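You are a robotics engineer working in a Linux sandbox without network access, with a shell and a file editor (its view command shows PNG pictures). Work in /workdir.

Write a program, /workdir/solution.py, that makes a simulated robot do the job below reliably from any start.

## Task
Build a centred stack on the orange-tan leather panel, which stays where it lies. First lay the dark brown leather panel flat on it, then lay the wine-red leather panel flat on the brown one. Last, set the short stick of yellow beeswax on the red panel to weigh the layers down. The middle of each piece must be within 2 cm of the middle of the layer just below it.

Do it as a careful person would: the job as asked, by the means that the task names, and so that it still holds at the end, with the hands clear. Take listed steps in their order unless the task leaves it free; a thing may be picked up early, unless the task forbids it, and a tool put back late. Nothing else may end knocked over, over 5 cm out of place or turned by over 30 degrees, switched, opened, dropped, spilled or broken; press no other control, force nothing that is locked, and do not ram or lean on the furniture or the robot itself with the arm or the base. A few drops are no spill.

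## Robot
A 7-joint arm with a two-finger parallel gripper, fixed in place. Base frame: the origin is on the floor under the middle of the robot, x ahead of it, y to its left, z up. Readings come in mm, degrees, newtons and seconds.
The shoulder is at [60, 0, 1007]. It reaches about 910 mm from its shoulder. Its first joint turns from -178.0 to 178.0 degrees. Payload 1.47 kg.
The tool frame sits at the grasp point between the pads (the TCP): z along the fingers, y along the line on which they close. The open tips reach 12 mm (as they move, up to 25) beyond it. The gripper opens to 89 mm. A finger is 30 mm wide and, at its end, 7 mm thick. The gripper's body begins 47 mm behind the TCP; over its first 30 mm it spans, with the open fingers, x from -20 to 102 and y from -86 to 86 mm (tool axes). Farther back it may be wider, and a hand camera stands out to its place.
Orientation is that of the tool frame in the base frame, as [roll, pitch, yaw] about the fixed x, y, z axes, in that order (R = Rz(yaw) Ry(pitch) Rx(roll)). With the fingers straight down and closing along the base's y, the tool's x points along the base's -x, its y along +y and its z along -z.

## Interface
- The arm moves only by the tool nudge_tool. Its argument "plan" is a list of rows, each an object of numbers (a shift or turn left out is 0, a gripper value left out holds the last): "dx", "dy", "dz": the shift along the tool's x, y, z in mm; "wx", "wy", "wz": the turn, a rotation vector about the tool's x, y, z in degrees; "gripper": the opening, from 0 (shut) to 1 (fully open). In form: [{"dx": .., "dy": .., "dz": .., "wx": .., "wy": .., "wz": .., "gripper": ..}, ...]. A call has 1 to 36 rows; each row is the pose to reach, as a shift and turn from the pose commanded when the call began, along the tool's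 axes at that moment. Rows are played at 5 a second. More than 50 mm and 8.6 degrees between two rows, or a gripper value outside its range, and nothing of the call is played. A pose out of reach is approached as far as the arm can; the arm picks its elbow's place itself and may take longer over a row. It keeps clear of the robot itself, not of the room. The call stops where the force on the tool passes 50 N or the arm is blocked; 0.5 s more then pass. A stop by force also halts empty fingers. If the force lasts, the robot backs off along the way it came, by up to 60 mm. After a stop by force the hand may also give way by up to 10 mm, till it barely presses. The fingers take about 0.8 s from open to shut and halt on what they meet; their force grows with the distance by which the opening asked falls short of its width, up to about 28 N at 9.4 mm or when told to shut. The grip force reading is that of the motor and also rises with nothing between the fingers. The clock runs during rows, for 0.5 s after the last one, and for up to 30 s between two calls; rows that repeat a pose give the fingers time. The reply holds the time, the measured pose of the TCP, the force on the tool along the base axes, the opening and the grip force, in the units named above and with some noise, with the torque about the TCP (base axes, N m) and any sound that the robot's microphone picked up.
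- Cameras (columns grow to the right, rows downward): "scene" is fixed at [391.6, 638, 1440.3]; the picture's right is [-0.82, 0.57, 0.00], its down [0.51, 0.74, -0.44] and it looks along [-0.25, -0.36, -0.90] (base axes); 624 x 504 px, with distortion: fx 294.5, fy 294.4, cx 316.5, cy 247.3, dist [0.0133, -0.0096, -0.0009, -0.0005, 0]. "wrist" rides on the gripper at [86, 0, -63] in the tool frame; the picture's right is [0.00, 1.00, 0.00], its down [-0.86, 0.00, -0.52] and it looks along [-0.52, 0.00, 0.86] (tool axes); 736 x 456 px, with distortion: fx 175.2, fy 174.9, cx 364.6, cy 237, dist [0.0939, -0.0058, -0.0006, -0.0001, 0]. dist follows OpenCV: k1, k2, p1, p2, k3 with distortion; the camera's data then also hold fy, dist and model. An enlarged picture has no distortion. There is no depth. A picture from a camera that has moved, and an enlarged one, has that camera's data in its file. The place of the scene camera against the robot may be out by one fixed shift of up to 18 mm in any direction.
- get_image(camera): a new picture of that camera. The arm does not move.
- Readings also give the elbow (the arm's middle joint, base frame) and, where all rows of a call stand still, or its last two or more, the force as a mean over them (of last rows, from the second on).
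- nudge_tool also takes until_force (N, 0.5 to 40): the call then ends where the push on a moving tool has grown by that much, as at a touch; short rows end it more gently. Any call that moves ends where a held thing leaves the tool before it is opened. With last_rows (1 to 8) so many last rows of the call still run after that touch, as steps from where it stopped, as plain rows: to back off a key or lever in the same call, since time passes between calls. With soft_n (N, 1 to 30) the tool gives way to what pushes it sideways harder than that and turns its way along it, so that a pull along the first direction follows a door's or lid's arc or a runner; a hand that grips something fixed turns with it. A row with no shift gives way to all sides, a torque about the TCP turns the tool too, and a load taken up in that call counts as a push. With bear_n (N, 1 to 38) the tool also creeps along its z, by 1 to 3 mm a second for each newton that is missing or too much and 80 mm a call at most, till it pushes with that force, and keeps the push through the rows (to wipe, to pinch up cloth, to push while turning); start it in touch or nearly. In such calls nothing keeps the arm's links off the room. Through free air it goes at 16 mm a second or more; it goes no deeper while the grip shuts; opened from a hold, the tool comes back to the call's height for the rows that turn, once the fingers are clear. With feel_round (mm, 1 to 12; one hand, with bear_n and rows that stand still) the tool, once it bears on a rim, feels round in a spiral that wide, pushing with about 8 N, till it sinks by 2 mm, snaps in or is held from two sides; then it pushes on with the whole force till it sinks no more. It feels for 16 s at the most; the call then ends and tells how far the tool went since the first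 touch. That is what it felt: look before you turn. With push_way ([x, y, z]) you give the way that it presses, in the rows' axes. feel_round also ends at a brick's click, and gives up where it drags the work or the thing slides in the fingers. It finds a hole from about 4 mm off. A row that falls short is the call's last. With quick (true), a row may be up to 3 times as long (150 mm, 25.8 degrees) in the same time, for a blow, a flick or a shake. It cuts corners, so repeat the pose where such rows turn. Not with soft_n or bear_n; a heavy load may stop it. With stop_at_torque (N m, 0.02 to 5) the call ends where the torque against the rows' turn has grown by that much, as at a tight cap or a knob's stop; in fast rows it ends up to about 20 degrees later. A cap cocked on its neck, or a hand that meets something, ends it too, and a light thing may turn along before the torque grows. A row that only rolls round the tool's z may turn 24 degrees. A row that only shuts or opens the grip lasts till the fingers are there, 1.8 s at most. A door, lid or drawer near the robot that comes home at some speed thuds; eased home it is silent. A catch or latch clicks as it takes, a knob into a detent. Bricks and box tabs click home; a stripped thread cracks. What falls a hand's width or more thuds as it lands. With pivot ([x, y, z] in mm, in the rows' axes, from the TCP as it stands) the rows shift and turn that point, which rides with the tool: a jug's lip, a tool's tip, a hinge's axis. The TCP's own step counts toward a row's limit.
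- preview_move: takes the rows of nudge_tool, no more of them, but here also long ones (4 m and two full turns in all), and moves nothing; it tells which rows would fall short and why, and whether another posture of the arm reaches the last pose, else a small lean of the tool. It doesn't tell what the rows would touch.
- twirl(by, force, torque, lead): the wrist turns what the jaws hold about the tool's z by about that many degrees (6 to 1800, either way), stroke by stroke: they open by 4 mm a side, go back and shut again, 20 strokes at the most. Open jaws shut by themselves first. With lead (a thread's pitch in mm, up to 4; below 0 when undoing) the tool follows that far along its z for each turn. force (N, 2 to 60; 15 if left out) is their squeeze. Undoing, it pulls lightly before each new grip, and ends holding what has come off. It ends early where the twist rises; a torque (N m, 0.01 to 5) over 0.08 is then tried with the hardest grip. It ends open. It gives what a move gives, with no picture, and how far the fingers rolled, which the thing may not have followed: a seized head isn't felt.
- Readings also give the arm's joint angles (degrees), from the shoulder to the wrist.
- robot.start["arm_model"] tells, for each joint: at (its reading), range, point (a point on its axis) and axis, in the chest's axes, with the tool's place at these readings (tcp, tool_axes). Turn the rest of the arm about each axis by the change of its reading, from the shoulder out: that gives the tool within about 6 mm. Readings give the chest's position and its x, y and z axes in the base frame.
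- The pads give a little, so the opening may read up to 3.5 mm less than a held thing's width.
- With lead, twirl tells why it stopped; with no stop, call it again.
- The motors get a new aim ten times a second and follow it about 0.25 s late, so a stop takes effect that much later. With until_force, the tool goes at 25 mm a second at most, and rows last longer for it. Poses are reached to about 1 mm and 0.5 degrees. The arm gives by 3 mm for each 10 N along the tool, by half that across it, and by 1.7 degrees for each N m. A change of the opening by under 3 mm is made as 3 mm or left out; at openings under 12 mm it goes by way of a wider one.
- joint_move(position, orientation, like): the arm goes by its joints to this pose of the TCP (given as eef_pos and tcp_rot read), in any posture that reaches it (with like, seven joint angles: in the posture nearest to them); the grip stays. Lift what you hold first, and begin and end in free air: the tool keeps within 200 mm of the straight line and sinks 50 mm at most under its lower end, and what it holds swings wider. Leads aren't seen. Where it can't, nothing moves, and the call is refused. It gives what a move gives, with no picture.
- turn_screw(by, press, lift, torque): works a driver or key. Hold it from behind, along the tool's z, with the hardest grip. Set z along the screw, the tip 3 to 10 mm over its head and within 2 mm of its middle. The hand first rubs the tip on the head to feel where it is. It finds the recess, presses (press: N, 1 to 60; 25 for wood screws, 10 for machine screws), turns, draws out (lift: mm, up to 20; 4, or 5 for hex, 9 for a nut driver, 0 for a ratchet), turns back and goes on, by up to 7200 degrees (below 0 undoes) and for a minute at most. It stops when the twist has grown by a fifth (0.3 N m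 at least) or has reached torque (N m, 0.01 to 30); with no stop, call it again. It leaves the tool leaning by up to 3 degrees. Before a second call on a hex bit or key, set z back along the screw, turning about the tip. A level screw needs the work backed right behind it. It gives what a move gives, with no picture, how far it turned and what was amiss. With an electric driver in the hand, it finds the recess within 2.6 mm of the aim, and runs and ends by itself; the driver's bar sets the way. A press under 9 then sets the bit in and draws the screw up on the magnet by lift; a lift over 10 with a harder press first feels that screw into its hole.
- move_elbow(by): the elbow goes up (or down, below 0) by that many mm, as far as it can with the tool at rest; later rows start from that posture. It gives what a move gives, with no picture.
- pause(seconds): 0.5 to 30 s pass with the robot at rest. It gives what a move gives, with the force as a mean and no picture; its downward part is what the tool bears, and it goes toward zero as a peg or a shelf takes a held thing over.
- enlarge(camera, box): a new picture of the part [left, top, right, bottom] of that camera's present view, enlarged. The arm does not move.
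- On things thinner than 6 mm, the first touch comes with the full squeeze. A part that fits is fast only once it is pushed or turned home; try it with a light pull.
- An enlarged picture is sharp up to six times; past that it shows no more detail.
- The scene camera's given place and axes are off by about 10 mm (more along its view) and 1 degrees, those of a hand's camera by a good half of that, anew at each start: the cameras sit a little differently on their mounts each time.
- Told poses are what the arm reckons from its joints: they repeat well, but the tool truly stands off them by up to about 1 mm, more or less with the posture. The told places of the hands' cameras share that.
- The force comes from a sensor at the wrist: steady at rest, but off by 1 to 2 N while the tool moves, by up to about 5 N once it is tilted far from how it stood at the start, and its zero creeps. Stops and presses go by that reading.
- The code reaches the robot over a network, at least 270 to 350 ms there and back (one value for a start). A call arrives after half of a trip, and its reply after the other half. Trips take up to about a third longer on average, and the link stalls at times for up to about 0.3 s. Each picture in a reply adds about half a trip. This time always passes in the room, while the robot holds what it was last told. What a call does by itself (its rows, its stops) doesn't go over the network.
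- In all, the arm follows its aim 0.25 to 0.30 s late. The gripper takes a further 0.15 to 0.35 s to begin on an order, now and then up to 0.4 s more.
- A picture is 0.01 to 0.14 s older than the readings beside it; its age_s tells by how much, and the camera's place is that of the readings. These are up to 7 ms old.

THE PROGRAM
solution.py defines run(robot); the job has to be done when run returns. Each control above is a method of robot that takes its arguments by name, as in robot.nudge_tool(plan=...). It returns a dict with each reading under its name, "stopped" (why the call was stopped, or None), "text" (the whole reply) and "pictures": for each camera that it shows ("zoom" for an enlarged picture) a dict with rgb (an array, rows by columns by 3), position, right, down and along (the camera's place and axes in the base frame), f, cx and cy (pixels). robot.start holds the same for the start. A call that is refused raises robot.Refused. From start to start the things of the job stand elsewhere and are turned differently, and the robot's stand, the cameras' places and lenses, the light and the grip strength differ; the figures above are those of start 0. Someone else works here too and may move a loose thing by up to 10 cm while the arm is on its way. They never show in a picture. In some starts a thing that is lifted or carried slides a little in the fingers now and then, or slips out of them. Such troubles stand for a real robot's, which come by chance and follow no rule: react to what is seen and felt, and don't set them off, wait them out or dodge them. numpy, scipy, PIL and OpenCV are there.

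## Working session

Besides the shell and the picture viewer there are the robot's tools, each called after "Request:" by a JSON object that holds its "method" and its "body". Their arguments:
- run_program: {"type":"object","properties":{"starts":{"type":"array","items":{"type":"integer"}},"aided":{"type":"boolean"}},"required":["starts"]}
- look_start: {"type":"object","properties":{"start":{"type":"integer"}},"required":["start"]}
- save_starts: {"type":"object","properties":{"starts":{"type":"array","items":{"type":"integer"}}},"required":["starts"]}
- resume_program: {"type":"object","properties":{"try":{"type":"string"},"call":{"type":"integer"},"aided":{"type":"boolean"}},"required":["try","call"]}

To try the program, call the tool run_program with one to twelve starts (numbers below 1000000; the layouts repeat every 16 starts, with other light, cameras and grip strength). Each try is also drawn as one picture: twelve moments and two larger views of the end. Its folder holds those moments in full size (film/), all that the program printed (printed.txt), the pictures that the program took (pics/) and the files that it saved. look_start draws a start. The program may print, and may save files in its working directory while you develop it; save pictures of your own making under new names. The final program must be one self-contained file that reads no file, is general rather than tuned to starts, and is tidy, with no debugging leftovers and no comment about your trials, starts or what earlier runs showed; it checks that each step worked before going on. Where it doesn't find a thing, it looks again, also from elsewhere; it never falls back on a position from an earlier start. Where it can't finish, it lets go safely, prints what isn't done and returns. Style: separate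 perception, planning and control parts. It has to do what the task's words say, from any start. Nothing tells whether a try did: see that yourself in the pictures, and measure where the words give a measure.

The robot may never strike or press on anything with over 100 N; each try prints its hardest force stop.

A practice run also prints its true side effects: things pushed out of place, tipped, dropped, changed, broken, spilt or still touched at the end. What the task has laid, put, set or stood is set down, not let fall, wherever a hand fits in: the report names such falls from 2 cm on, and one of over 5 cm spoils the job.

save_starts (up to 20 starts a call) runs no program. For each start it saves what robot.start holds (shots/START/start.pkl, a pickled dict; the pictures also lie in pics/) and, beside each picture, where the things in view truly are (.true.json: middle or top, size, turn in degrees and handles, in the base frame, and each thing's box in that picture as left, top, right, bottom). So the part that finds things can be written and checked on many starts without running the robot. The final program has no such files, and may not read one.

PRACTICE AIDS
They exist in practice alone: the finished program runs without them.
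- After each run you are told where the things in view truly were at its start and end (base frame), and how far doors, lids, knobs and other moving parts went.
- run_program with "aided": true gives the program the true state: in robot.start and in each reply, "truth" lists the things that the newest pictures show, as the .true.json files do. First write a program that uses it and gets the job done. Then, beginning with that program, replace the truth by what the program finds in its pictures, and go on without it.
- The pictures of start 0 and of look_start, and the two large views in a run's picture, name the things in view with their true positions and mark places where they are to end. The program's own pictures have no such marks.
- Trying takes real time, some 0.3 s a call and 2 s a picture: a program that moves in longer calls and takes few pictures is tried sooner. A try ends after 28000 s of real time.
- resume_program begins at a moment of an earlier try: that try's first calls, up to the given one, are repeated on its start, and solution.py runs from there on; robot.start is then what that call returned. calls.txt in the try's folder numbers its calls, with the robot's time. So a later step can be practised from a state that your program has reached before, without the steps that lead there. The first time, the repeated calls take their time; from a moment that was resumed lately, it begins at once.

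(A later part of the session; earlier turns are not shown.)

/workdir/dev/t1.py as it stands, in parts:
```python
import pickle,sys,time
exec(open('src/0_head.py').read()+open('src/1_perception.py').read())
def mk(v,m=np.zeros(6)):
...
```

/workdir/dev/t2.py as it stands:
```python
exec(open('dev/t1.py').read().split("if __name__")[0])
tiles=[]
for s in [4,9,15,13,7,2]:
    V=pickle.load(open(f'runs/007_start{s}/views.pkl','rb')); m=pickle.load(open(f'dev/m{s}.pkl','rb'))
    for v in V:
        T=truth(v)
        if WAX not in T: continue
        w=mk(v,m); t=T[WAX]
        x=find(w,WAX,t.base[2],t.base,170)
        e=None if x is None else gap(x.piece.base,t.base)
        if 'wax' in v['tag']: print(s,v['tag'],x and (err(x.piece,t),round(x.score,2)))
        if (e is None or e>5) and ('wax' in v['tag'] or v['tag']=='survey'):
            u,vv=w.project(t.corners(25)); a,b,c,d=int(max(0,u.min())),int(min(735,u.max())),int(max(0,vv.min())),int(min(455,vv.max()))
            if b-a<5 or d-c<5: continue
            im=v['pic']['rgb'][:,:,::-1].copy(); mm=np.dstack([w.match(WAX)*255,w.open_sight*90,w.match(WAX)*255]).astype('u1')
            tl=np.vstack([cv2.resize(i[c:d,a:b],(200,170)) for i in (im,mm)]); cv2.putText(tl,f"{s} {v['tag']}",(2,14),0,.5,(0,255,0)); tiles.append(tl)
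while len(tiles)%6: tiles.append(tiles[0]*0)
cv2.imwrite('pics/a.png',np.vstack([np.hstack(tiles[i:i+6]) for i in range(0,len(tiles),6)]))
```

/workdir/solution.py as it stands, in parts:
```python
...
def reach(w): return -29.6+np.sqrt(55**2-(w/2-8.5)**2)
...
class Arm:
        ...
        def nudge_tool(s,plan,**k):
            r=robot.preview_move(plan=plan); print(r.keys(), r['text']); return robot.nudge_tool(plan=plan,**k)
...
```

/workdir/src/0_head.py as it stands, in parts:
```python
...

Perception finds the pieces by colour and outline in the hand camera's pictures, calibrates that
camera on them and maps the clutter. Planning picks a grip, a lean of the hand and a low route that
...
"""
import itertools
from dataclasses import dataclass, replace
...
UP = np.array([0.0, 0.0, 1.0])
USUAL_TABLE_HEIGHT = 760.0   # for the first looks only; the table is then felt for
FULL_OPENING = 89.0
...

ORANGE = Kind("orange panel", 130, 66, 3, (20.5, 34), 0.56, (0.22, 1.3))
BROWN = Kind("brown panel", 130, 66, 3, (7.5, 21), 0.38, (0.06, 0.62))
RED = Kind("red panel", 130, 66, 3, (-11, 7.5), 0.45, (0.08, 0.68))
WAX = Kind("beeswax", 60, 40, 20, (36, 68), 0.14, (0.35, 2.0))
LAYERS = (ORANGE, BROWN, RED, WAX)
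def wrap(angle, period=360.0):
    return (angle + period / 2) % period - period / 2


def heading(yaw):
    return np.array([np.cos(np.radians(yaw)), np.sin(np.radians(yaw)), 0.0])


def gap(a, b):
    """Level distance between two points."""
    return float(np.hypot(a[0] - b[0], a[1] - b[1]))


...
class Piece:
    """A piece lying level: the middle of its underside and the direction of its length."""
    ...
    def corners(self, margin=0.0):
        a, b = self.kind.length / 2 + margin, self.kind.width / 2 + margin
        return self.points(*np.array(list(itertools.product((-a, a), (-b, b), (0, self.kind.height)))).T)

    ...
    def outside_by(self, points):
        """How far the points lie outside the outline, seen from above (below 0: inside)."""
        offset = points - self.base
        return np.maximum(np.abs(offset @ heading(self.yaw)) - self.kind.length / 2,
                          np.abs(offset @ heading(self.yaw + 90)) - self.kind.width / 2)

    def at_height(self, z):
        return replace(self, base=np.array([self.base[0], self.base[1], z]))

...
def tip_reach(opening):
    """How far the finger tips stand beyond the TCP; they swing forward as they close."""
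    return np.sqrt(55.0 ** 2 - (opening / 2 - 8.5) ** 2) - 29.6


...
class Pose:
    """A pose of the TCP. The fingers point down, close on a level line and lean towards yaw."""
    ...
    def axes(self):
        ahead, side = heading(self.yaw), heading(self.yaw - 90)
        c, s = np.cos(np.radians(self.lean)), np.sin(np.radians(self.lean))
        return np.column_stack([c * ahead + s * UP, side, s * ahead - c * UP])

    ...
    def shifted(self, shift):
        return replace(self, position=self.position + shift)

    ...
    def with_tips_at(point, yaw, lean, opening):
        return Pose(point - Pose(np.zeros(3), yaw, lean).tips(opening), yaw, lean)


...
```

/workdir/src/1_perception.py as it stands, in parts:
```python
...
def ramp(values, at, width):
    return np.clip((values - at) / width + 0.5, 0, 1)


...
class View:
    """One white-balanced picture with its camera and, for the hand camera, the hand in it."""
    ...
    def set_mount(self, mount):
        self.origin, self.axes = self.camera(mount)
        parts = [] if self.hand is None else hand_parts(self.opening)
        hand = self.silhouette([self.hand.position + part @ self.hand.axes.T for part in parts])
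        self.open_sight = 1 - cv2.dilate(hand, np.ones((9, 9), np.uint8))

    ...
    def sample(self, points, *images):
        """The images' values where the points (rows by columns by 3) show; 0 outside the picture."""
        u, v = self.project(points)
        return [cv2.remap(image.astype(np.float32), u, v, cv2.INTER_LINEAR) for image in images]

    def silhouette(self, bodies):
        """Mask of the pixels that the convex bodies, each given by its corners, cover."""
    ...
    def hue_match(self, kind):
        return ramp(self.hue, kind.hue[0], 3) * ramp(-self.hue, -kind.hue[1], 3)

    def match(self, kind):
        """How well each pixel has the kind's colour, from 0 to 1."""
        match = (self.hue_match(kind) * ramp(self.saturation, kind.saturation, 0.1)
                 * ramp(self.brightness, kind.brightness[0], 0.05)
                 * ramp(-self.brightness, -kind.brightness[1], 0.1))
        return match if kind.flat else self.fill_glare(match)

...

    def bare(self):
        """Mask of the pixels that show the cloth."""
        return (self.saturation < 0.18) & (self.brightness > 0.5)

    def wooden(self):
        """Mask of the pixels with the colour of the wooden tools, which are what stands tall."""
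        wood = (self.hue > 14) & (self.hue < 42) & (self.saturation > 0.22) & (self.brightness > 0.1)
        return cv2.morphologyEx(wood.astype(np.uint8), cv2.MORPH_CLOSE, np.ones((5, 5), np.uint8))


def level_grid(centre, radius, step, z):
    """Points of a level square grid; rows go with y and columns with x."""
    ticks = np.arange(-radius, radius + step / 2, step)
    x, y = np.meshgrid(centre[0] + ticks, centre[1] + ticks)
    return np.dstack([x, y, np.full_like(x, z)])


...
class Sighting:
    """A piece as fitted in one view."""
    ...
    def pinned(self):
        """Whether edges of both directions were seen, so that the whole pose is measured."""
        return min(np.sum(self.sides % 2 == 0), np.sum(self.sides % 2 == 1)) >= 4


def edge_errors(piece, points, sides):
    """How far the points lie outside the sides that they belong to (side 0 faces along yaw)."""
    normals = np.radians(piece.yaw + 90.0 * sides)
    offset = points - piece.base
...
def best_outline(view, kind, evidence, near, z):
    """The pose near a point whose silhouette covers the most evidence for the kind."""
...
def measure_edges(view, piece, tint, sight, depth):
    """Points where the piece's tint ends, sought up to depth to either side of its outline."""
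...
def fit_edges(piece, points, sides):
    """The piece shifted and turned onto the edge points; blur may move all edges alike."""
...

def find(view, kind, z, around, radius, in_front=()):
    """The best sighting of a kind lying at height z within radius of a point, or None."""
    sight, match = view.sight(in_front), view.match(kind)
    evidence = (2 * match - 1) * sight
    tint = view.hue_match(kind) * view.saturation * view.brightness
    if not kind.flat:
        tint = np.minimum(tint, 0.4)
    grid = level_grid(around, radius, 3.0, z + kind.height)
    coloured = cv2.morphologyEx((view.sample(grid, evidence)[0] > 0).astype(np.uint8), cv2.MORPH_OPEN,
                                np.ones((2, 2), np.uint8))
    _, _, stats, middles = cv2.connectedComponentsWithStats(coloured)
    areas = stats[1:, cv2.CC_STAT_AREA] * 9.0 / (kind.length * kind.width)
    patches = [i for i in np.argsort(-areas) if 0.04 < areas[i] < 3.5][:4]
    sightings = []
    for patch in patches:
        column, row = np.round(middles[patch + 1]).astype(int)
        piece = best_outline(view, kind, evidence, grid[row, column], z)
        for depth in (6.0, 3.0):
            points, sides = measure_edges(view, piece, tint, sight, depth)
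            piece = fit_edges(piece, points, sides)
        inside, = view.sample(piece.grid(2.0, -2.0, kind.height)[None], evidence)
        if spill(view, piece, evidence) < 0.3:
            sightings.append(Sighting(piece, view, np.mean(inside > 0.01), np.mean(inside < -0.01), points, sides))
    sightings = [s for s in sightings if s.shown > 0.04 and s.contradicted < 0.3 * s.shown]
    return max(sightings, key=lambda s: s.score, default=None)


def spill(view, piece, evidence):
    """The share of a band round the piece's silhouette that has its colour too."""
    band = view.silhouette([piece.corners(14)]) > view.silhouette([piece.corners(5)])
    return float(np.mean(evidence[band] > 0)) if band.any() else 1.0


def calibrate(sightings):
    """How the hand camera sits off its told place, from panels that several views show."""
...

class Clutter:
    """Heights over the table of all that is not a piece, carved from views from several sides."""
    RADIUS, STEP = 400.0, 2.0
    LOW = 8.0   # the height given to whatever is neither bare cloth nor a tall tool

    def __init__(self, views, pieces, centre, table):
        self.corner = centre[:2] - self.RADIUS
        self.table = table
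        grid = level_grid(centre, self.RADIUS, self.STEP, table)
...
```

View /workdir/pics/a.png

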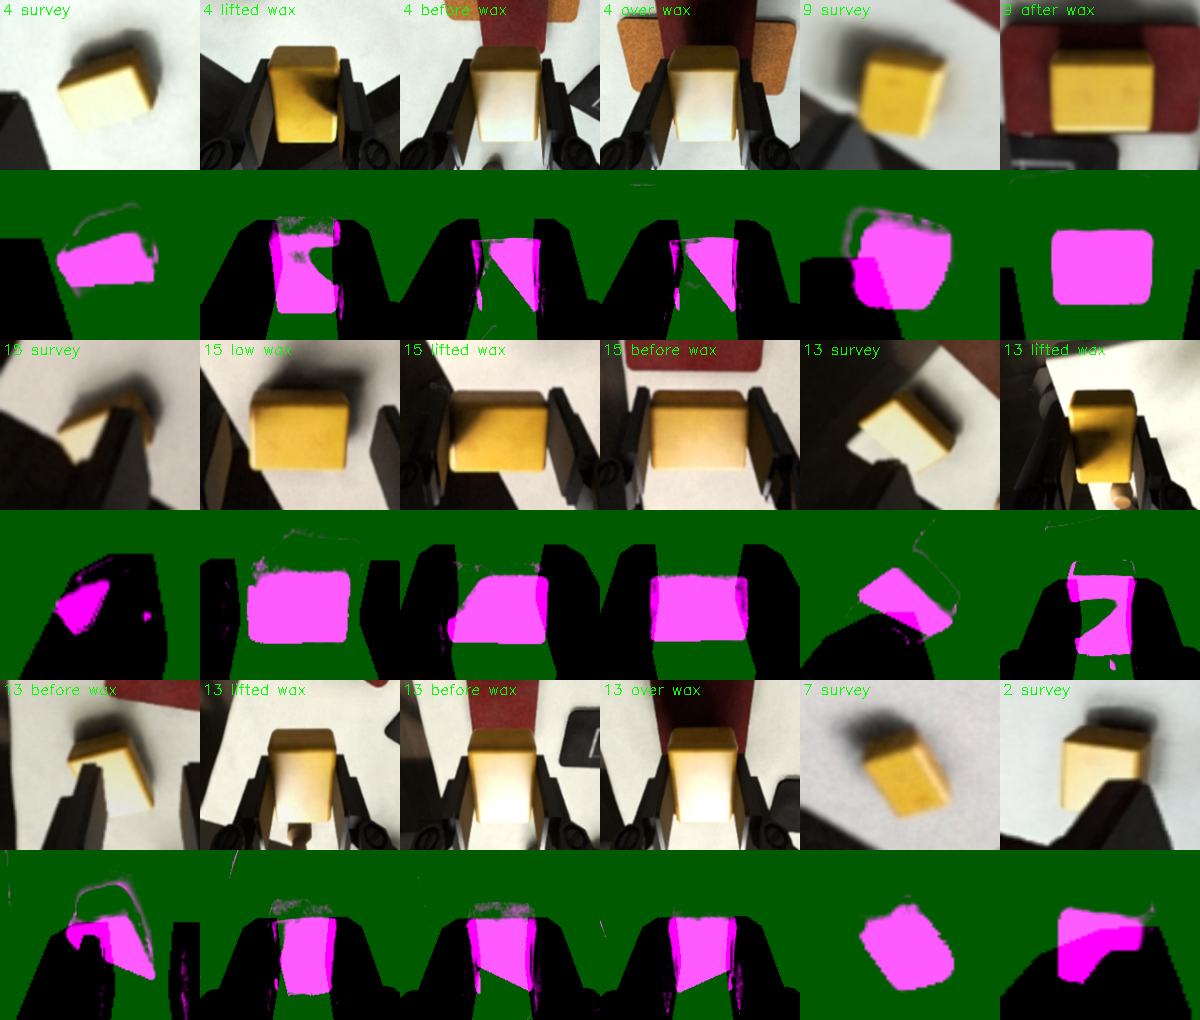

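```bash
cd /workdir/src; python3 - <<'EOF'
s=open('0_head.py').read()
s=s.replace('(20.5, 34), 0.56, (0.22, 1.3))','(20.5, 34), 0.56, (0.12, 1.3))').replace('(36, 68), 0.14, (0.35, 2.0))','(35, 68), 0.2, (0.3, 2.0))')
open('0_head.py','w').write(s)
s=open('1_perception.py').read()
a=s.index('    def match(self, kind):'); b=s.index('    def bare(self):')
s=s[:a]+'''    def evidence(self, kind):
        """For each pixel 1 if it has the kind's colour, -1 if not, and 0 if it can't be told."""
        match = (self.hue_match(kind) * ramp(self.saturation, kind.saturation, 0.1)
                 * ramp(self.brightness, kind.brightness[0], 0.05)
                 * ramp(-self.brightness, -kind.brightness[1], 0.1))
        against = ramp(self.brightness, 0.08, 0.04)
        if not kind.flat:
            glare = ramp(self.brightness, 0.9, 0.1)
            shaded_side = (np.abs(self.hue - 35) < 12) & (self.saturation > 0.45)
            against = against * (1 - 0.9 * glare) * ~shaded_side
        return match - (1 - match) * against

'''+s[b:]
a=s.index('def find(view'); b=s.index('def spill(')
s=s[:a]+'''def shares(view, piece, evidence):
    """The shares of the piece's top that speak for it and against it."""
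    inside, = view.sample(piece.grid(2.0, -2.0, piece.kind.height)[None], evidence)
    return float(np.mean(inside > 0.2)), float(np.mean(inside < -0.2))


def find(view, kind, z, around, radius, in_front=(), expected=None):
    """The best sighting of a kind lying at height z within radius of a point, or None.

    Where the view leaves the pose open, the expected one is preferred.
    """
    sight = view.sight(in_front)
    evidence = view.evidence(kind) * sight
    tint = view.hue_match(kind) * np.minimum(view.saturation * view.brightness, 1.0 if kind.flat else 0.4)

    def fitted(piece):
        for depth in (6.0, 3.0):
            points, sides = measure_edges(view, piece, tint, sight, depth)
            piece = fit_edges(piece, points, sides)
        return Sighting(piece, view, *shares(view, piece, evidence), points, sides)

    grid = level_grid(around, radius, 3.0, z + kind.height)
    coloured = cv2.morphologyEx((view.sample(grid, evidence)[0] > 0.2).astype(np.uint8), cv2.MORPH_OPEN,
                                np.ones((2, 2), np.uint8))
    _, _, stats, middles = cv2.connectedComponentsWithStats(coloured)
    areas = stats[1:, cv2.CC_STAT_AREA] * 9.0 / (kind.length * kind.width)
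    ranked = []
    for patch in [i for i in np.argsort(-areas) if 0.04 < areas[i] < 3.5][:4]:
        column, row = np.round(middles[patch + 1]).astype(int)
        ranked.append((1.0, fitted(best_outline(view, kind, evidence, grid[row, column], z))))
    if expected is not None:
        ranked.append((1.1, fitted(expected)))
    ranked = [(favour * s.score, s) for favour, s in ranked
              if s.shown > 0.04 and s.contradicted < 0.3 * s.shown and spill(view, s.piece, evidence) < 0.3]
    return max(ranked, key=lambda entry: entry[0])[1] if ranked else None


def is_missing(view, piece, in_front=()):
    """Whether the view shows that the piece is not where it is thought to be."""
    shown, contradicted = shares(view, piece, view.evidence(piece.kind) * view.sight(in_front))
    in_sight, _ = shares(view, piece, view.sight(in_front))
    if piece.kind.flat:
        return contradicted > 0.06 + 0.5 * shown
    return in_sight > 0.5 and shown < 0.03


'''+s[b:]
s=s.replace('np.mean(evidence[band] > 0))','np.mean(evidence[band] > 0.2))')
s=s.replace('''        return min(np.sum(self.sides % 2 == 0), np.sum(self.sides % 2 == 1)) >= 4
''','''        return min(np.sum(self.sides % 2 == 0), np.sum(self.sides % 2 == 1)) >= 4

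    @property
    def strong(self):
        return self.pinned and self.score > 0.55 and self.contradicted < 0.15
''')
a=s.index('class Clutter:')
s=s[:a]+'''def most_seen(sightings):
    """Of sightings of one kind from several views, the best one at the place with the most support."""
    def support(sighting):
        return sum(s.score for s in sightings if gap(s.piece.base, sighting.piece.base) < 25), sighting.score

    return max(sightings, key=support, default=None)


class Clutter:
    """Heights over the table of all that is not a piece, carved from views from several sides."""
    RADIUS, STEP = 440.0, 2.0
    LOW = 8.0   # the height given to whatever is neither bare cloth nor a tall tool

    def __init__(self, views, pieces, centre, table):
        self.corner = centre[:2] - self.RADIUS
        grid = level_grid(centre, self.RADIUS, self.STEP, table)
        covers = [view.silhouette([piece.corners(3.0) for piece in pieces]) for view in views]
        bare = np.any([view.sample(grid, np.maximum(view.bare(), cover) * view.open_sight)[0] > 0.5
                       for view, cover in zip(views, covers)], axis=0)
        self.top = self.table_top(bare)
        woods = [view.wooden() * (1 - cover) for view, cover in zip(views, covers)]
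        tall = self.carve(views, woods, grid, self.top & ~bare)
        self.heights = np.maximum(tall, np.where(bare, 0, self.LOW)).astype(np.float32)
        self.grown = {}
        self.tools = []
        count, labels = cv2.connectedComponents((tall > 0).astype(np.uint8))
        for cells in (labels == label for label in range(1, count)):
            rim = cv2.convexHull(grid[cells][:, :2].astype(np.float32))[:, 0]
            self.tools.append(np.array([[x, y, table + z] for x, y in rim for z in (0, tall[cells].max())]))

    @staticmethod
    def table_top(bare):
        """Mask of the table: the convex outline of the largest bare area."""
        solid = cv2.morphologyEx(bare.astype(np.uint8), cv2.MORPH_OPEN, np.ones((5, 5), np.uint8))
        patches, _ = cv2.findContours(solid, cv2.RETR_EXTERNAL, cv2.CHAIN_APPROX_SIMPLE)
        top = np.zeros(bare.shape, np.uint8)
        if patches:
            cv2.fillConvexPoly(top, cv2.convexHull(max(patches, key=cv2.contourArea)), 1)
        return top > 0

    @staticmethod
    def carve(views, woods, grid, footing):
        """Heights of the columns that rise from the footing and look wooden in the views."""
        tall = np.zeros(footing.shape, np.float32)
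        kernel = np.ones((3, 3), np.uint8)
        standing = footing.astype(np.uint8)
        for height in np.arange(20.0, 110.0, 5.0):
            votes, vetoes = np.zeros_like(tall), np.zeros_like(tall)
            for view, wood in zip(views, woods):
                is_wood, seen = view.sample(grid + UP * height, wood, view.open_sight)
                votes += (seen > 0.5) & (is_wood > 0.3)
                vetoes += (seen > 0.5) & (is_wood <= 0.3)
            solid = ((votes >= 2) & (vetoes <= votes / 5)).astype(np.uint8) & cv2.dilate(standing, kernel)
            solid = cv2.morphologyEx(solid, cv2.MORPH_OPEN, kernel)
            tall[solid > 0] = height + 4
            standing = standing | solid if height < 30 else solid
            if not standing.any():
                break
        return tall

    def cells(self, points):
        cells = np.round((points[..., :2] - self.corner) / self.STEP).astype(int)
        cells = np.clip(cells, 0, len(self.heights) - 1)
        return cells[..., 1], cells[..., 0]

    def on_table(self, points):
        return self.top[self.cells(points)]

    def height(self, points, margin=0.0):
        """The greatest height over the table within margin of each point."""
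        if margin not in self.grown:
            size = 2 * int(round(margin / self.STEP)) + 1
            self.grown[margin] = cv2.dilate(self.heights, cv2.getStructuringElement(cv2.MORPH_ELLIPSE, (size, size)))
        return self.grown[margin][self.cells(points)]

    def is_outdated(self, view, pieces, around):
        """Whether the view shows a wooden tool, near the given point, where the map has none."""
        known = view.silhouette(self.tools + [piece.corners(6.0) for piece in pieces])
        fresh = view.wooden() * (view.brightness > 0.4) * view.open_sight
        fresh = fresh * (1 - cv2.dilate(known, np.ones((15, 15), np.uint8)))
        grid = level_grid(around, 200.0, self.STEP, around[2])
        found = ((view.sample(grid, fresh)[0] > 0.5) & self.on_table(grid)).astype(np.uint8)
        return bool(cv2.erode(found, np.ones((8, 8), np.uint8)).any())


class Scene:
    """What is known of the table: its height, the clutter and the pieces."""

    def __init__(self):
        self.table = USUAL_TABLE_HEIGHT
        self.mount = np.zeros(6)
        self.clutter = None
        self.pieces = {}   # by kind, in the order in which they were laid: later ones lie on top

    def others(self, kind):
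        return [piece for piece in self.pieces.values() if piece.kind != kind]

    def laid_after(self, kind):
        order = list(self.pieces)
        return [self.pieces[later] for later in order[order.index(kind) + 1:]]

    def lying_on(self, kind):
        """The pieces that lie, wholly or partly, on the given one."""
        below = self.pieces[kind]
        return [piece for piece in self.laid_after(kind) if np.any(below.outside_by(piece.grid(4.0)) < -3)]

    def settled(self, piece):
        """The piece at the height of what lies under its middle."""
        later = self.laid_after(piece.kind) if piece.kind in self.pieces else []
        under = [other.top for other in self.others(piece.kind)
                 if other not in later and other.kind.flat and other.outside_by(piece.base) < 0]
        return piece.at_height(max(under, default=self.table))

    def note(self, piece):
        self.pieces[piece.kind] = self.settled(piece)

    def lay(self, piece):
        self.pieces.pop(piece.kind, None)
        self.note(piece)

    def in_front_of(self, kind, held=None):
        covers = [piece for piece in self.others(kind) if not piece.kind.flat] + self.lying_on(kind)
        return covers + ([] if held is None else [held])

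    def track(self, view, kind, held=None, radius=200.0):
        """A sighting of a known piece at or near its last place, or None."""
        last = self.pieces[kind]
        return find(view, kind, last.base[2], last.base, radius, self.in_front_of(kind, held), last)

    def has_moved(self, view, kind, held=None, by=6.0):
        """Whether a view that may show only a part of the piece speaks against its last place."""
        last, sighting = self.pieces[kind], self.track(view, kind, held)
        if sighting is None:
            return is_missing(view, last, self.in_front_of(kind, held))
        return gap(sighting.piece.base, last.base) > by or abs(wrap(sighting.piece.yaw - last.yaw, 180)) > by

    def height(self, points, margin, without):
        """The greatest height within margin of each point, leaving out the kinds given."""
        height = self.table + self.clutter.height(points, margin)
        for piece in self.pieces.values():
            if piece.kind not in without:
                height = np.where(piece.outside_by(points) < margin, np.maximum(height, piece.top), height)
        return height


'''
open('1_perception.py','w').write(s)
EOF
cat > 2_planning.py <<'EOF'
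# ======================================================================================
# Planning
# ======================================================================================

SAFE_HEIGHT = 125.0   # of the finger tips over the table, for free travel


class Reach:
    """Where the arm can take the hand, judged by the distance from its shoulder to its wrist."""

    def __init__(self, start):
        model = start["arm_model"]
        shoulder, elbow, wrist = (np.array(model["point"][joint], float) for joint in (1, 3, 4))
        self.shoulder = np.array(start["chest position"], float) + shoulder
        self.limit = np.linalg.norm(elbow - shoulder) + np.linalg.norm(wrist - elbow) - 5
        hand = np.array(model["tcp"], float) - wrist
        self.hand_length = abs(hand @ model["axis"][6])
        self.wrist_offset = np.sqrt(hand @ hand - self.hand_length ** 2)

    def azimuth(self, point):
        return np.degrees(np.arctan2(point[1] - self.shoulder[1], point[0] - self.shoulder[0]))

    def twist(self, pose):
        """How far the hand is turned from having its camera on the far side of the arm."""
        return wrap(pose.yaw - self.azimuth(pose.position))

    def stretch(self, pose):
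        along = pose.axes[:, 2]
        root = pose.position - self.hand_length * along - self.shoulder
        return np.hypot(np.linalg.norm(root - (root @ along) * along) - self.wrist_offset, root @ along)

    def strain(self, pose):
        """A cost for postures near the arm's limits; infinite beyond them."""
        stretch, twist = self.stretch(pose), abs(self.twist(pose))
        if not 220 < stretch < self.limit or twist > 130:
            return np.inf
        return (twist / 110) ** 4 + max(0.0, stretch - self.limit + 15) / 12 + max(0.0, 300 - stretch) / 30

    def brought_in(self, pose, spare=0.0):
        """The pose, shifted towards the shoulder as far as the arm needs."""
        inward = -heading(self.azimuth(pose.position))
        for _ in range(300):
            if self.stretch(pose) <= self.limit - spare:
                break
            pose = pose.shifted(inward)
        return pose

    def viewpoint(self, tips, twist, lean):
        """A comfortable pose with the finger tips as near to the given point as may be."""
        azimuth = self.azimuth(tips)
        pose = self.brought_in(Pose.with_tips_at(tips, azimuth + twist, lean, FULL_OPENING), 20)
        while self.stretch(pose) < 330:
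            pose = pose.shifted(5 * heading(azimuth))
        return pose

    def views_round(self, centre):
        """Poses from which the hand camera sees a point of the table from six sides."""
        azimuth = self.azimuth(centre)
        return [self.viewpoint(centre + offset * heading(azimuth + twist) + UP * 180, twist, lean)
                for twist, offset, lean in ((0, 40, 5), (70, 40, 5), (70, -200, 28),
                                            (0, -200, 28), (-70, -200, 28), (-70, 40, 5))]

    def line(self, start, end, step=40.0, start_twist=None):
        """Poses along the straight way, turning the way round that the last joint allows."""
        twist = self.twist(start) if start_twist is None else start_twist
        turn = self.twist(end) - twist + wrap(self.azimuth(end.position) - self.azimuth(start.position))
        shift, tilt = end.position - start.position, end.lean - start.lean
        count = int(max(1, np.ceil(np.linalg.norm(shift) / step), np.ceil(np.hypot(turn, tilt) / 7)))
        return [Pose(start.position + shift * share, start.yaw + turn * share, start.lean + tilt * share)
                for share in np.arange(1, count + 1) / count]


@dataclass(frozen=True)
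class Grip:
    """How a piece is taken. The hand keeps its lean till it lets go, so the piece stays level."""
    turn: float      # the hand's yaw less the piece's
    span: float      # the piece's size between the pads
    ahead: float     # of the finger tips from the piece's middle, along the hand's yaw
    aside: float     # the same to the hand's left, for a tight gap on one side
    rise: float      # of the finger tips over the piece's underside
    opening: float
    lean: float

    def pose(self, piece, opening):
        yaw = piece.yaw + self.turn
        tips = piece.base + self.ahead * heading(yaw) + self.aside * heading(yaw + 90) + self.rise * UP
        return Pose.with_tips_at(tips, yaw, self.lean, opening)

    def piece_at(self, pose, kind):
        """Where the piece is while the hand holds it at the pose."""
        return Piece(kind, pose.tips(self.span) - self.ahead * heading(pose.yaw) - self.rise * UP,
                     pose.yaw - self.turn)


@functools.lru_cache(maxsize=None)
def hand_points(opening):
    """Points, in the tool frame, on those faces of the hand that can meet things from above."""
    inner, end = opening / 2, tip_reach(opening)
    profile = ((inner, end, 15), (inner + 3.5, end, 15), (inner + 7, end, 15), (inner + 14, end - 8, 9),
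               (inner + 18, end - 44, 15), (inner + 33, end - 60, 8), (inner + 44, end - 75, 8))
    points = [(x, side * y, z) for y, z, half in profile for side in (-1, 1) for x in np.linspace(-half, half, 5)]
    points += itertools.product((-20, 0, 20), (-50, -25, 0, 25, 50), (-47,))
    points += itertools.product((70, 86, 102), (-16, 0, 16), (-47,))
    return np.array(points, float)


def hand_at(pose, opening):
    return pose.position + hand_points(opening) @ pose.axes.T


def crowding(scene, points, kind, weights=((0, 8.0), (2, 3.0), (4, 1.0), (8, 0.4))):
    """A cost for points that lie in or near anything but the given piece."""
    cost = 0.0
    for margin, weight in weights:
        hits = scene.height(points, margin, (kind,)) > points[:, 2] + 1.5
        cost += weight * (hits.any() + 2 * hits.mean())
    return cost


def grips_for(kind, ahead, lean):
    """The ways to take a piece at a given spot and lean, each with a cost for its tightness."""
    if kind.flat:
        for turn, (play, aside) in itertools.product(
                (0, 180), ((5, 0), (4, 0), (3, 0), (4.5, 1.5), (4.5, -1.5))):
            yield 0.35 * (5 - play + abs(aside)) ** 2, Grip(turn, kind.width, ahead, aside, 0.0,
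                                                            kind.width + 2 * play, lean)
    else:
        for turn, play in itertools.product((0, 90, 180, 270), (11, 8, 5)):
            span = kind.length if turn % 180 else kind.width
            yield (11 - play) / 4 + (turn % 180) / 90, Grip(turn, span, ahead, 0.0, 4.0, span + 2 * play, lean)


def best_setting(scene, reach, grip, goal):
    """The cheapest way to set a gripped piece down with its middle at the goal: cost and piece."""
    best = (np.inf, None)
    held = replace(grip, aside=0.0)
    for turn in sorted(range(-180, 180, 10), key=lambda t: abs(wrap(t, 180))):
        skew = abs(wrap(turn, 180))
        cost = (4 * (skew > 0) + skew / 8) if goal.kind.flat else skew / 90
        piece = replace(goal, yaw=goal.yaw + turn)
        pose = held.pose(piece, grip.span)
        if cost < best[0]:
            cost += reach.strain(pose)
        if cost < best[0]:
            points = np.vstack([hand_at(pose, grip.span + 8), piece.grid(8.0, -2.0)])
            cost += crowding(scene, points, goal.kind, ((0, 20.0), (4, 1.0)))
        if cost < best[0]:
            best = (cost, piece)
    return best


def best_grip(scene, reach, piece, goal, failed=()):
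    """The cheapest grip that both takes the piece and sets it at the goal, or None."""
    kind, best = piece.kind, (np.inf, None)
    spots = range(-40, 41, 10) if kind.flat else (0,)
    for base_cost, ahead, lean in sorted(((abs(a) / 20) ** 2 + abs(a) / 25 + lean / 7, a, lean)
                                         for a in spots for lean in range(0, 41, 4)):
        settings = {}
        for cost, grip in grips_for(kind, ahead, lean):
            pose = grip.pose(piece, grip.opening)
            cost += base_cost + reach.strain(pose)
            cost += 5 * sum(gap(pose.tips(grip.opening), tips) < 15 and abs(wrap(pose.yaw - yaw, 180)) < 20
                            for tips, yaw in failed)
            if cost < best[0]:
                cost += crowding(scene, hand_at(pose, grip.opening), kind)
            if cost < best[0]:
                if grip.span not in settings:
                    settings[grip.span] = best_setting(scene, reach, grip, goal)[0]
                cost += settings[grip.span]
            if cost < best[0]:
                best = (cost, grip)
    return best[1]


def carry_route(scene, reach, grip, kind, start, end, lowest):
    """Poses that lift the piece at start and carry it, low and over bare cloth, to above end."""
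    def level(pose):
        return pose.shifted(UP * (scene.table + grip.rise - pose.tips(grip.span)[2]))

    start, end = level(start), level(end)
    shift = end.position - start.position
    sideways = heading(np.degrees(np.arctan2(shift[1], shift[0])) + 90)
    straight = reach.line(start, end, 10.0)
    best = (np.inf, None)
    for detour in (0, 50, -50, 100, -100, 160, -160):
        via = straight[(len(straight) - 1) // 2].shifted(detour * sideways)
        legs = reach.line(start, via, 25.0) + reach.line(via, end, 25.0) if detour else reach.line(start, end, 25.0)
        poses = [reach.brought_in(pose) for pose in [start] + legs]
        pieces = [grip.piece_at(pose, kind) for pose in poses]
        points = np.vstack([hand_at(pose, grip.span) for pose in poses] + [piece.grid(12.0) for piece in pieces])
        height = max(lowest, np.max(scene.height(points, 14, (kind,)) - points[:, 2]) + 14)
        middles = np.array([piece.base for piece in pieces])
        cost = (height + 0.04 * abs(detour) + 25 * np.mean(scene.clutter.height(middles, 40) > 0)
                + 200 * np.mean(~scene.clutter.on_table(middles)))
        if cost < best[0]:
            best = (cost, [reach.brought_in(pose.shifted(UP * height)) for pose in poses])
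    return best[1]


def free_place(scene, reach, piece, sliding=False):
    """The piece at the nearest bare spot that leaves room for the fingers, or None.

    With sliding, the straight way there has to be free as well.
    """
    def blocked(at, margin):
        points = at.grid(8.0)
        return np.mean(scene.height(points, margin, (piece.kind,)) > scene.table + 1)

    piece = piece.at_height(scene.table)
    for distance, direction in itertools.product(range(20, 300, 20), range(0, 360, 20)):
        shift = distance * heading(direction)
        there = replace(piece, base=piece.base + shift)
        if not 380 < gap(there.base, reach.shoulder) < 680 or blocked(there, 20) > 0:
            continue
        on_the_way = (replace(piece, base=piece.base + shift * share) for share in np.linspace(0.1, 0.9, 9))
        if not sliding or all(blocked(at, 0) <= blocked(piece, 0) + 0.01 for at in on_the_way):
            return there
    return None


def touch_spot(scene, reach, centre):
    """The point of bare cloth near the centre with the most room round it."""
    points = level_grid(centre, 240.0, 12.0, scene.table).reshape(-1, 3)
    room = sum(scene.height(points, margin, ()) <= scene.table for margin in (14, 20, 40, 60))
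    room = room + 2 * (scene.height(points, 110, ()) < scene.table + 45) * (room > 1)
    from_shoulder = np.linalg.norm((points - reach.shoulder)[:, :2], axis=1)
    room = room * ((from_shoulder > 400) & (from_shoulder < 680))
    return points[np.argmax(room - np.linalg.norm(points - centre, axis=1) / 500)]


EOF
cat > 3_control.py <<'EOF'
# ======================================================================================
# Control
# ======================================================================================

class Stuck(Exception):
    """The job can't go on."""


class Arm:
    """Moves of the hand in the base frame, on top of the robot's calls."""
    ROWS_PER_CALL = 22

    def __init__(self, robot):
        self.robot = robot
        self.reach = Reach(robot.start)
        self.read(robot.start)

    def read(self, reply):
        self.axes = Rotation.from_euler("xyz", reply["tcp_rot"], degrees=True).as_matrix()
        x_axis = self.axes[:, 0]
        self.pose = Pose(np.array(reply["eef_pos"], float), np.degrees(np.arctan2(x_axis[1], x_axis[0])),
                         np.degrees(np.arcsin(x_axis[2])))
        self.opening = reply["width"]
        self.joints = reply["joint angles"]
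        self.stopped = reply["stopped"]

    @property
    def tips(self):
        return self.pose.tips(self.opening)

    def holds(self, span):
        return -6 < self.opening - span < 4

    def look(self, mount):
        return View(self.robot.get_image(camera="wrist")["pictures"]["wrist"], self.pose, self.opening, mount)

    def overlook(self):
        return View(self.robot.get_image(camera="scene")["pictures"]["scene"])

    def row(self, pose, opening=None):
        shift = self.axes.T @ (pose.position - self.pose.position)
        turn = Rotation.from_matrix(self.axes.T @ pose.axes).as_rotvec(degrees=True)
        row = dict(zip(("dx", "dy", "dz", "wx", "wy", "wz"), map(float, (*shift, *turn))))
        if opening is not None:
            row["gripper"] = float(np.clip(opening / FULL_OPENING, 0, 1))
        return row

    def line_to(self, pose, step=40.0):
        last_joint = self.joints[6]
        twist = wrap(self.reach.twist(self.pose) + last_joint) - last_joint
        return self.reach.line(self.pose, pose, step, twist)

    def follow(self, poses, opening=None, **options):
        """Plays the poses; tells whether the hand got to the last one without a stop."""
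        for first in range(0, len(poses), self.ROWS_PER_CALL):
            part = poses[first:first + self.ROWS_PER_CALL]
            self.read(self.robot.nudge_tool(plan=[self.row(pose, opening) for pose in part], **options))
            if self.stopped or not self.is_at(part[-1]):
                return False
        return True

    def is_at(self, pose):
        return np.linalg.norm(pose.position - self.pose.position) < 4.5 and abs(wrap(pose.yaw - self.pose.yaw)) < 3

    def can_follow(self, poses):
        picked = np.unique(np.linspace(0, len(poses) - 1, 30).round().astype(int))
        return not self.robot.preview_move(plan=[self.row(poses[i]) for i in picked]).get("would fall short")

    def move(self, pose, opening=None, step=40.0, **options):
        return self.follow(self.line_to(pose, step), opening, **options)

    def rise_to(self, z, opening=None):
        """Takes the finger tips up to a height, if they are lower."""
        missing = z - self.tips[2]
        if missing > 2:
            first = self.pose.shifted(UP * min(missing, 40.0))
            last = self.reach.brought_in(self.pose.shifted(UP * missing))
            self.follow(self.line_to(self.reach.brought_in(first), 20.0)
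                        + self.reach.line(self.reach.brought_in(first), last), opening)

    def swing(self, pose):
        """Goes to a pose high in free air by the joints, ending with the elbow up."""
        like = [self.reach.azimuth(pose.position), 20, 0, 100, 0, 60, -self.reach.twist(pose)]
        angles = Rotation.from_matrix(pose.axes).as_euler("xyz", degrees=True)
        try:
            self.read(self.robot.joint_move(position=pose.position.tolist(), orientation=angles.tolist(),
                                            like=[float(angle) for angle in like]))
        except self.robot.Refused:
            return self.move(pose)
        return self.is_at(pose)

    def set_opening(self, opening):
        self.follow([self.pose] * 2, opening)

    def lower_gently(self, pose, opening=None):
        """Goes down to a pose, ready to stop at a touch; tells whether it got there."""
        return any(self.move(pose, opening, step=5.0, until_force=4) for _ in range(2))

    def touch_down(self, pose):
        """Goes down towards a pose until something bears the hand; tells whether anything does."""
        for _ in range(4):
            before = self.pose.position[2]
            if self.move(pose, step=2.0, until_force=2.5) or not self.stopped:
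                return False
            if before - self.pose.position[2] < 1.0:
                break
        return True

    def pinch(self, span, press):
        """Shuts the fingers on a piece, drawing the hand back as their tips swing forward."""
        start, rows = self.pose, []
        steps = np.arange(self.opening - 4.0, span + 2.0, -4.0)
        for width, asked in [(width, width) for width in steps] + [(span, span - 11.0)]:
            back = max(0.0, tip_reach(width) - tip_reach(self.opening) - press)
            pose = start.shifted(-back * start.axes[:, 2])
            rows += [self.row(pose, asked), self.row(pose, asked)]
        self.read(self.robot.nudge_tool(plan=rows + rows[-1:]))
        return self.holds(span)


EOF
cat > 4_job.py <<'EOF'
# ======================================================================================
# The job
# ======================================================================================

class Job:
    """Builds the stack layer by layer, looking before and after each step."""
    CENTRED = 11.0     # a layer that is farther off than this is laid again
    MOST_MOVES = 20

    def __init__(self, robot):
        self.arm = Arm(robot)
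        self.reach = self.arm.reach
        self.scene = Scene()
        self.first_views = [View(robot.start["pictures"]["scene"]),
                            View(robot.start["pictures"]["wrist"], self.arm.pose, self.arm.opening)]
        self.centre = None
        self.held = None   # kind and grip
        self.map_is_stale = False
        self.failed_grips = {kind: [] for kind in LAYERS}

    def run(self):
        self.survey()
        for _ in range(self.MOST_MOVES):
            if not self.unbuilt():
                return
            if self.map_is_stale:
                self.map_table(self.look_round(self.centre))
            self.next_move()
        if self.unbuilt():
            raise Stuck("too many tries")

    def unbuilt(self):
        """The layers from the lowest one that is not centred on the one below it."""
        pieces = self.scene.pieces
        for level, (below, kind) in enumerate(zip(LAYERS, LAYERS[1:]), 1):
            if (kind not in pieces or below not in pieces or pieces[kind] not in self.scene.laid_after(below)
                    or gap(pieces[kind].base, pieces[below].base) > self.CENTRED):
                return LAYERS[level:]
        return ()

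    def next_move(self):
        """Lays the next layer, or first clears away what lies on it or on the layer below."""
        kind = self.unbuilt()[0]
        below = LAYERS[LAYERS.index(kind) - 1]
        on_top = self.scene.lying_on(kind) + self.scene.lying_on(below)
        in_the_way = [piece for piece in self.scene.others(kind) if piece in on_top]
        if in_the_way:
            self.transfer(in_the_way[-1].kind, None)
        else:
            self.transfer(kind, below)

    # ---- looking

    def look(self):
        return self.arm.look(self.scene.mount)

    def go_high(self, pose):
        self.arm.rise_to(self.scene.table + SAFE_HEIGHT)
        return self.arm.swing(pose)

    def look_from(self, pose):
        self.go_high(pose)
        return self.look()

    def look_round(self, centre):
        return [self.look_from(pose) for pose in self.reach.views_round(centre)]

    def spot(self, views, kind):
        """Strong sightings of a kind anywhere on the table within the arm's reach."""
        shoulder = self.reach.shoulder
        found = [find(view, kind, self.scene.table, shoulder, 870.0) for view in views]
        return [s for s in found if s is not None and s.strong and 250 < gap(s.piece.base, shoulder) < 870]

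    def spot_all(self, views):
        found = {kind: most_seen(self.spot(views, kind)) for kind in LAYERS}
        return {kind: sighting.piece for kind, sighting in found.items() if sighting is not None}

    def search_points(self):
        """Points of the table's level all round the arm, the nearest to the hand first."""
        azimuth = self.reach.azimuth(self.arm.pose.position)
        ring = sorted(range(-135, 136, 45), key=lambda angle: abs(angle - azimuth))
        foot = np.array([*self.reach.shoulder[:2], self.scene.table])
        return [foot + 580 * heading(angle) for angle in ring]

    def survey(self):
        """Finds the pieces, feels for the table, calibrates the hand camera and maps the clutter."""
        views = list(self.first_views)
        pieces = self.spot_all(views)
        hints = [middle_of(pieces.values())] if pieces else []
        for point in hints + self.search_points():
            if len(pieces) == len(LAYERS):
                break
            views.append(self.look_from(self.reach.viewpoint(point + UP * 200, 0, 12)))
            pieces = {**pieces, **self.spot_all(views[-1:])}
        if not pieces:
            raise Stuck("none of the pieces is to be seen")
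        self.centre = middle_of(pieces.values())
        self.scene.pieces = pieces
        views = self.look_round(self.centre)
        self.fit_to(views)
        self.feel_for_table()
        self.fit_to(views)
        for kind in LAYERS:
            if kind not in self.scene.pieces:
                self.scene.pieces[kind] = Piece(kind, self.centre, 0.0)
                self.search(kind)
                self.map_is_stale = True

    def fit_to(self, views):
        panels = [s for kind in LAYERS if kind.flat for s in self.spot(views, kind)]
        if len(panels) < 4:
            raise Stuck("too few views of the panels to calibrate the hand camera")
        self.scene.mount, misfit = calibrate(panels)
        if misfit > 1.5:
            raise Stuck("the views of the panels don't agree")
        for view in views:
            view.set_mount(self.scene.mount)
        pieces = {**self.scene.pieces, **self.spot_all(views)}
        self.scene.pieces = {kind: pieces[kind].at_height(self.scene.table) for kind in LAYERS if kind in pieces}
        self.map_table(views)

    def map_table(self, views):
        self.scene.clutter = Clutter(views, self.scene.pieces.values(), self.centre, self.scene.table)
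        self.map_is_stale = False

    def feel_for_table(self):
        arm, spot = self.arm, touch_spot(self.scene, self.reach, self.centre)
        above = Pose.with_tips_at(spot + UP * SAFE_HEIGHT, self.reach.azimuth(spot), 0, 20.0)
        self.go_high(above)
        arm.move(above.shifted(-UP * 60), 20.0)
        arm.lower_gently(above.shifted(-UP * (SAFE_HEIGHT - 10)))
        if not arm.touch_down(above.shifted(-UP * (SAFE_HEIGHT + 40))):
            raise Stuck("the table was not felt")
        self.scene.table = self.centre[2] = arm.tips[2]
        arm.rise_to(self.scene.table + SAFE_HEIGHT)

    def search(self, kind):
        """Looks for a piece from more and more places until it is clearly seen."""
        scene = self.scene
        last = scene.pieces[kind].at_height(scene.table).base
        poses = [self.reach.viewpoint(last + UP * 150, twist, 10) for twist in (0, 60, -60)]
        poses += self.reach.views_round(last)
        poses += [self.reach.viewpoint(point + UP * 200, 0, 12) for point in self.search_points()]
        for tried, pose in enumerate(poses, 1):
            view = self.look_from(pose)
            sighting = scene.track(view, kind, radius=450.0)
            if sighting is not None and (sighting.strong or (tried > 3 and sighting.pinned and sighting.score > 0.3)):
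                scene.note(sighting.piece)
                return
        raise Stuck(f"the {kind.name} is nowhere to be seen")

    def refresh(self, view, held=None):
        """Notes what the view clearly shows of the pieces that have moved, and of the clutter."""
        scene = self.scene
        for kind in reversed(list(scene.pieces)):
            sighting = scene.track(view, kind, held)
            if sighting is not None and sighting.strong and gap(sighting.piece.base, scene.pieces[kind].base) > 6:
                scene.note(sighting.piece)
        shown = list(scene.pieces.values()) + ([] if held is None else [held])
        under_hand = np.array([*self.arm.tips[:2], scene.table])
        self.map_is_stale |= scene.clutter.is_outdated(view, shown, under_hand)

    def inspect(self, kind):
        """Measures where a piece has come to lie, and where the layers under it are."""
        scene = self.scene
        self.arm.rise_to(scene.table + SAFE_HEIGHT)
        view = self.look()
        sighting = scene.track(view, kind)
        if sighting is not None and sighting.strong:
            scene.note(sighting.piece)
        else:
            self.search(kind)
            view = self.look()
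        for lower in reversed([other for other in scene.pieces if other != kind and scene.lying_on(other)]):
            sighting = scene.track(view, lower)
            if sighting is not None and sighting.pinned:
                scene.note(sighting.piece)
            elif scene.has_moved(view, lower):
                self.search(lower)
        self.refresh(view)

    # ---- handling

    def goal_for(self, kind, below):
        """Where a piece is to lie: centred on the layer below or, with none, on a free spot."""
        if below is not None:
            layer = self.scene.pieces[below]
            return Piece(kind, layer.at_height(layer.top).base, layer.yaw)
        goal = free_place(self.scene, self.reach, self.scene.pieces.get(kind) or self.in_hand())
        if goal is None:
            raise Stuck(f"there is no free spot for the {kind.name}")
        return goal

    def in_hand(self):
        kind, grip = self.held
        return grip.piece_at(self.arm.pose, kind)

    def transfer(self, kind, below):
        grip = self.approach(kind, below)
        if grip is None or not self.pick(kind, grip):
            return
        if not self.deliver(below) and self.still_held():
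            self.deliver(None)
        if self.held is not None:
            self.let_go_here()
        self.inspect(kind)

    def approach(self, kind, below):
        """Brings the open hand over the piece as it lies now; gives the grip, or None."""
        scene, failed = self.scene, self.failed_grips[kind]
        for _ in range(4):
            piece = scene.pieces[kind]
            grip = best_grip(scene, self.reach, piece, self.goal_for(kind, below), failed)
            if grip is None or (kind.flat and len(failed) >= 3):
                self.slide_clear(kind)
                return None
            pose = grip.pose(piece.at_height(scene.table), grip.opening)
            self.go_high(self.reach.brought_in(pose.shifted(UP * SAFE_HEIGHT), 10))
            points = hand_at(pose, grip.opening)
            height = max(65.0, np.max(scene.height(points, 20, ()) - points[:, 2]) + 15)
            self.arm.move(self.reach.brought_in(pose.shifted(UP * height)), grip.opening)
            view = self.look()
            self.refresh(view)
            sighting = scene.track(view, kind)
            if sighting is not None and sighting.strong:
                scene.note(sighting.piece)
            elif scene.has_moved(view, kind, by=10.0):
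                self.search(kind)
            now = scene.pieces[kind]
            if gap(now.base, piece.base) < 5 and abs(wrap(now.yaw - piece.yaw, 180)) < 5:
                scene.note(replace(now, yaw=piece.yaw + wrap(now.yaw - piece.yaw, 180)))
                return grip
        return None

    def pick(self, kind, grip):
        """Lowers the fingers to both sides of the piece and shuts them; tells whether it is held."""
        arm, scene = self.arm, self.scene
        piece = scene.pieces[kind]
        pose = grip.pose(piece, grip.opening)
        ready = pose.shifted(UP * (piece.top + 8 - pose.tips(grip.opening)[2]))
        arm.move(self.reach.brought_in(ready.shifted(UP * (arm.pose.position[2] - ready.position[2]))))
        arrived = arm.lower_gently(ready)
        if scene.has_moved(self.look(), kind, by=4.0 if kind.flat else 7.0):
            arm.rise_to(scene.table + SAFE_HEIGHT)
            self.search(kind)
            if gap(scene.pieces[kind].base, piece.base) > 4:
                return False
            arrived = False
        if arrived and self.grasp(piece, grip, pose):
            self.held = (kind, replace(grip, aside=0.0))
            del scene.pieces[kind]
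            self.failed_grips[kind].clear()
            return True
        self.failed_grips[kind].append((pose.tips(grip.opening), pose.yaw))
        arm.rise_to(scene.table + SAFE_HEIGHT)
        return False

    def grasp(self, piece, grip, pose):
        """A panel on the table is pinched with the tips on the table, other pieces just over their support."""
        arm = self.arm
        if piece.kind.flat:
            on_table = piece.base[2] < self.scene.table + 1
            arm.touch_down(pose.shifted(UP * (-1.5 if on_table else 0.5)))
            too_high = arm.tips[2] - piece.base[2]
            shut = too_high < 9 and arm.pinch(grip.span, 0.8 if on_table and too_high < 2 else 0.0)
        else:
            arm.lower_gently(grip.pose(piece, grip.span))
            shut = arm.tips[2] < piece.top - 6 and arm.pinch(grip.span, np.inf)
        if not shut:
            arm.set_opening(grip.opening)
        return shut

    def still_held(self):
        """Whether the piece is between the pads; one that has slipped out is noted under the hand."""
        if self.held is not None and not self.arm.holds(self.held[1].span):
            self.scene.lay(self.in_hand())
            self.held = None
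        return self.held is not None

    def follow_slide(self, view):
        """Measures where the piece sits between the pads, as it may have slid."""
        (kind, grip), expected = self.held, self.in_hand()
        sighting = find(view, kind, expected.base[2], expected.base, 90.0, (), expected)
        if sighting is not None and sighting.pinned and sighting.score > 0.4:
            slide, yaw = sighting.piece.base - expected.base, self.arm.pose.yaw
            if abs(slide @ heading(yaw + 90)) < 5 and abs(wrap(sighting.piece.yaw - expected.yaw, 180)) < 8:
                self.held = (kind, replace(grip, ahead=grip.ahead - slide @ heading(yaw)))

    def carry_to(self, pose, lowest):
        """Carries the piece to above a pose; tells whether it arrived there, still held."""
        arm, scene, (kind, grip) = self.arm, self.scene, self.held
        lowest = max(lowest, 75.0) if self.map_is_stale else lowest
        route = carry_route(scene, self.reach, grip, kind, arm.pose, pose, lowest)
        poses = arm.line_to(route[0], 15.0) + route[1:]
        if not (arm.can_follow(poses) and arm.follow(poses)) and self.still_held():
            high = UP * (scene.table + SAFE_HEIGHT - route[-1].tips(grip.span)[2])
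            arm.rise_to(scene.table + SAFE_HEIGHT)
            if self.still_held() and arm.swing(self.reach.brought_in(route[-1].shifted(high), 10)):
                arm.move(route[-1], step=20.0)
        return self.still_held() and arm.is_at(route[-1])

    def setting(self, goal):
        """The hand's pose that sets the held piece at the goal, or None."""
        grip = self.held[1]
        _, piece = best_setting(self.scene, self.reach, grip, goal)
        return None if piece is None else grip.pose(piece, grip.span)

    def sight_target(self, below):
        """Stops short of the layer below, so that it shows past the held piece, and measures it."""
        scene, kind = self.scene, self.held[0]
        for back, aside, height in ((55, 0, 30), (55, 0, 30), (70, 0, 90), (0, 120, 110), (0, -120, 110)):
            pose = self.setting(self.goal_for(kind, below))
            if pose is None:
                return False
            ahead = self.held[1].ahead
            shift = -(back - min(ahead, 0)) * heading(pose.yaw) + aside * heading(pose.yaw + 90)
            if not self.carry_to(pose.shifted(shift), height):
                return False
            view, last = self.look(), scene.pieces[below]
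            self.follow_slide(view)
            self.refresh(view, self.in_hand())
            sighting = scene.track(view, below, self.in_hand())
            if sighting is not None and sighting.pinned and sighting.score > 0.15:
                scene.note(sighting.piece)
                if gap(sighting.piece.base, last.base) < 8:
                    return True
        return False

    def deliver(self, below):
        """Carries the held piece to its goal and sets it down; tells whether that was done."""
        arm, scene, kind = self.arm, self.scene, self.held[0]
        goal = self.goal_for(kind, below)
        for _ in range(3):
            if below is not None:
                if not self.sight_target(below) or self.unbuilt()[0] != kind:
                    return False
                goal = self.goal_for(kind, below)
            pose = self.setting(goal)
            if pose is None or not self.carry_to(pose, 30.0):
                return False
            pose = self.hover(goal, below)
            if not self.still_held():
                return False
            if pose is not None:
                arm.touch_down(pose.shifted(UP * (scene.table - goal.base[2] - 8)))
                if not self.still_held():
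                    return False
                if -2.5 < self.in_hand().base[2] - goal.base[2] < 25 or below is None:
                    self.release()
                    return True
        return False

    def hover(self, goal, below):
        """Lowers the piece to just over its goal; gives the pose to set it, or None if things changed."""
        for _ in range(3):
            pose = self.setting(goal)
            if pose is None or abs(wrap(pose.yaw - self.arm.pose.yaw)) > 15:
                return None
            self.arm.lower_gently(pose.shifted(UP * 10))
            if not self.still_held():
                return None
            view = self.look()
            self.follow_slide(view)
            if below is not None and self.scene.has_moved(view, below, self.in_hand(), by=8.0):
                return None
            if gap(self.in_hand().base, goal.base) < 3:
                break
        return self.arm.pose.shifted(UP * (goal.base[2] - self.in_hand().base[2]))

    def release(self):
        self.scene.lay(self.in_hand())
        self.arm.set_opening(self.held[1].span + 9)
        self.held = None

    def let_go_here(self):
        """Sets the held piece down on whatever is under it."""
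        arm = self.arm
        floor = arm.pose.shifted(UP * (self.scene.table - self.in_hand().base[2]))
        arm.lower_gently(floor.shifted(UP * 10))
        arm.touch_down(floor.shifted(-UP * 8))
        self.release()

    def slide_clear(self, kind):
        """Slides a panel that can't be gripped where it lies to a free spot, with the shut fingers on top."""
        arm, scene = self.arm, self.scene
        piece = scene.pieces[kind]
        there = free_place(scene, self.reach, piece, sliding=True) if kind.flat else None
        yaw = self.reach.azimuth(piece.base)
        poses = [Pose.with_tips_at(piece.at_height(piece.top).base, yaw, lean, 20.0) for lean in range(0, 46, 5)]
        poses = [pose for pose in poses if self.reach.stretch(pose) < self.reach.limit - 10]
        if there is None or not poses:
            raise Stuck(f"the {kind.name} can't be gripped where it lies")
        self.go_high(self.reach.brought_in(poses[0].shifted(UP * SAFE_HEIGHT), 10))
        arm.move(poses[0].shifted(UP * 65), 20.0)
        arm.lower_gently(poses[0].shifted(UP * 10))
        if not scene.has_moved(self.look(), kind, by=15.0) and arm.touch_down(poses[0].shifted(-UP * 3)):
            shift = (there.base - piece.base) * [1, 1, 0]
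            arm.move(arm.pose.shifted(shift), step=5.0, bear_n=4)
            scene.note(there)
        self.failed_grips[kind].clear()
        self.inspect(kind)

    def withdraw(self):
        """Lets go of what is held and takes the hand clear."""
        if self.still_held():
            self.let_go_here()
        self.arm.rise_to(self.scene.table + SAFE_HEIGHT)


def middle_of(pieces):
    """The middle of the box round the pieces."""
    bases = np.array([piece.base for piece in pieces])
    return (bases.min(axis=0) + bases.max(axis=0)) / 2


def run(robot):
    job = Job(robot)
    try:
        job.run()
    except (Stuck, robot.Refused) as reason:
        print(f"Stopped: {reason}.")
    job.withdraw()
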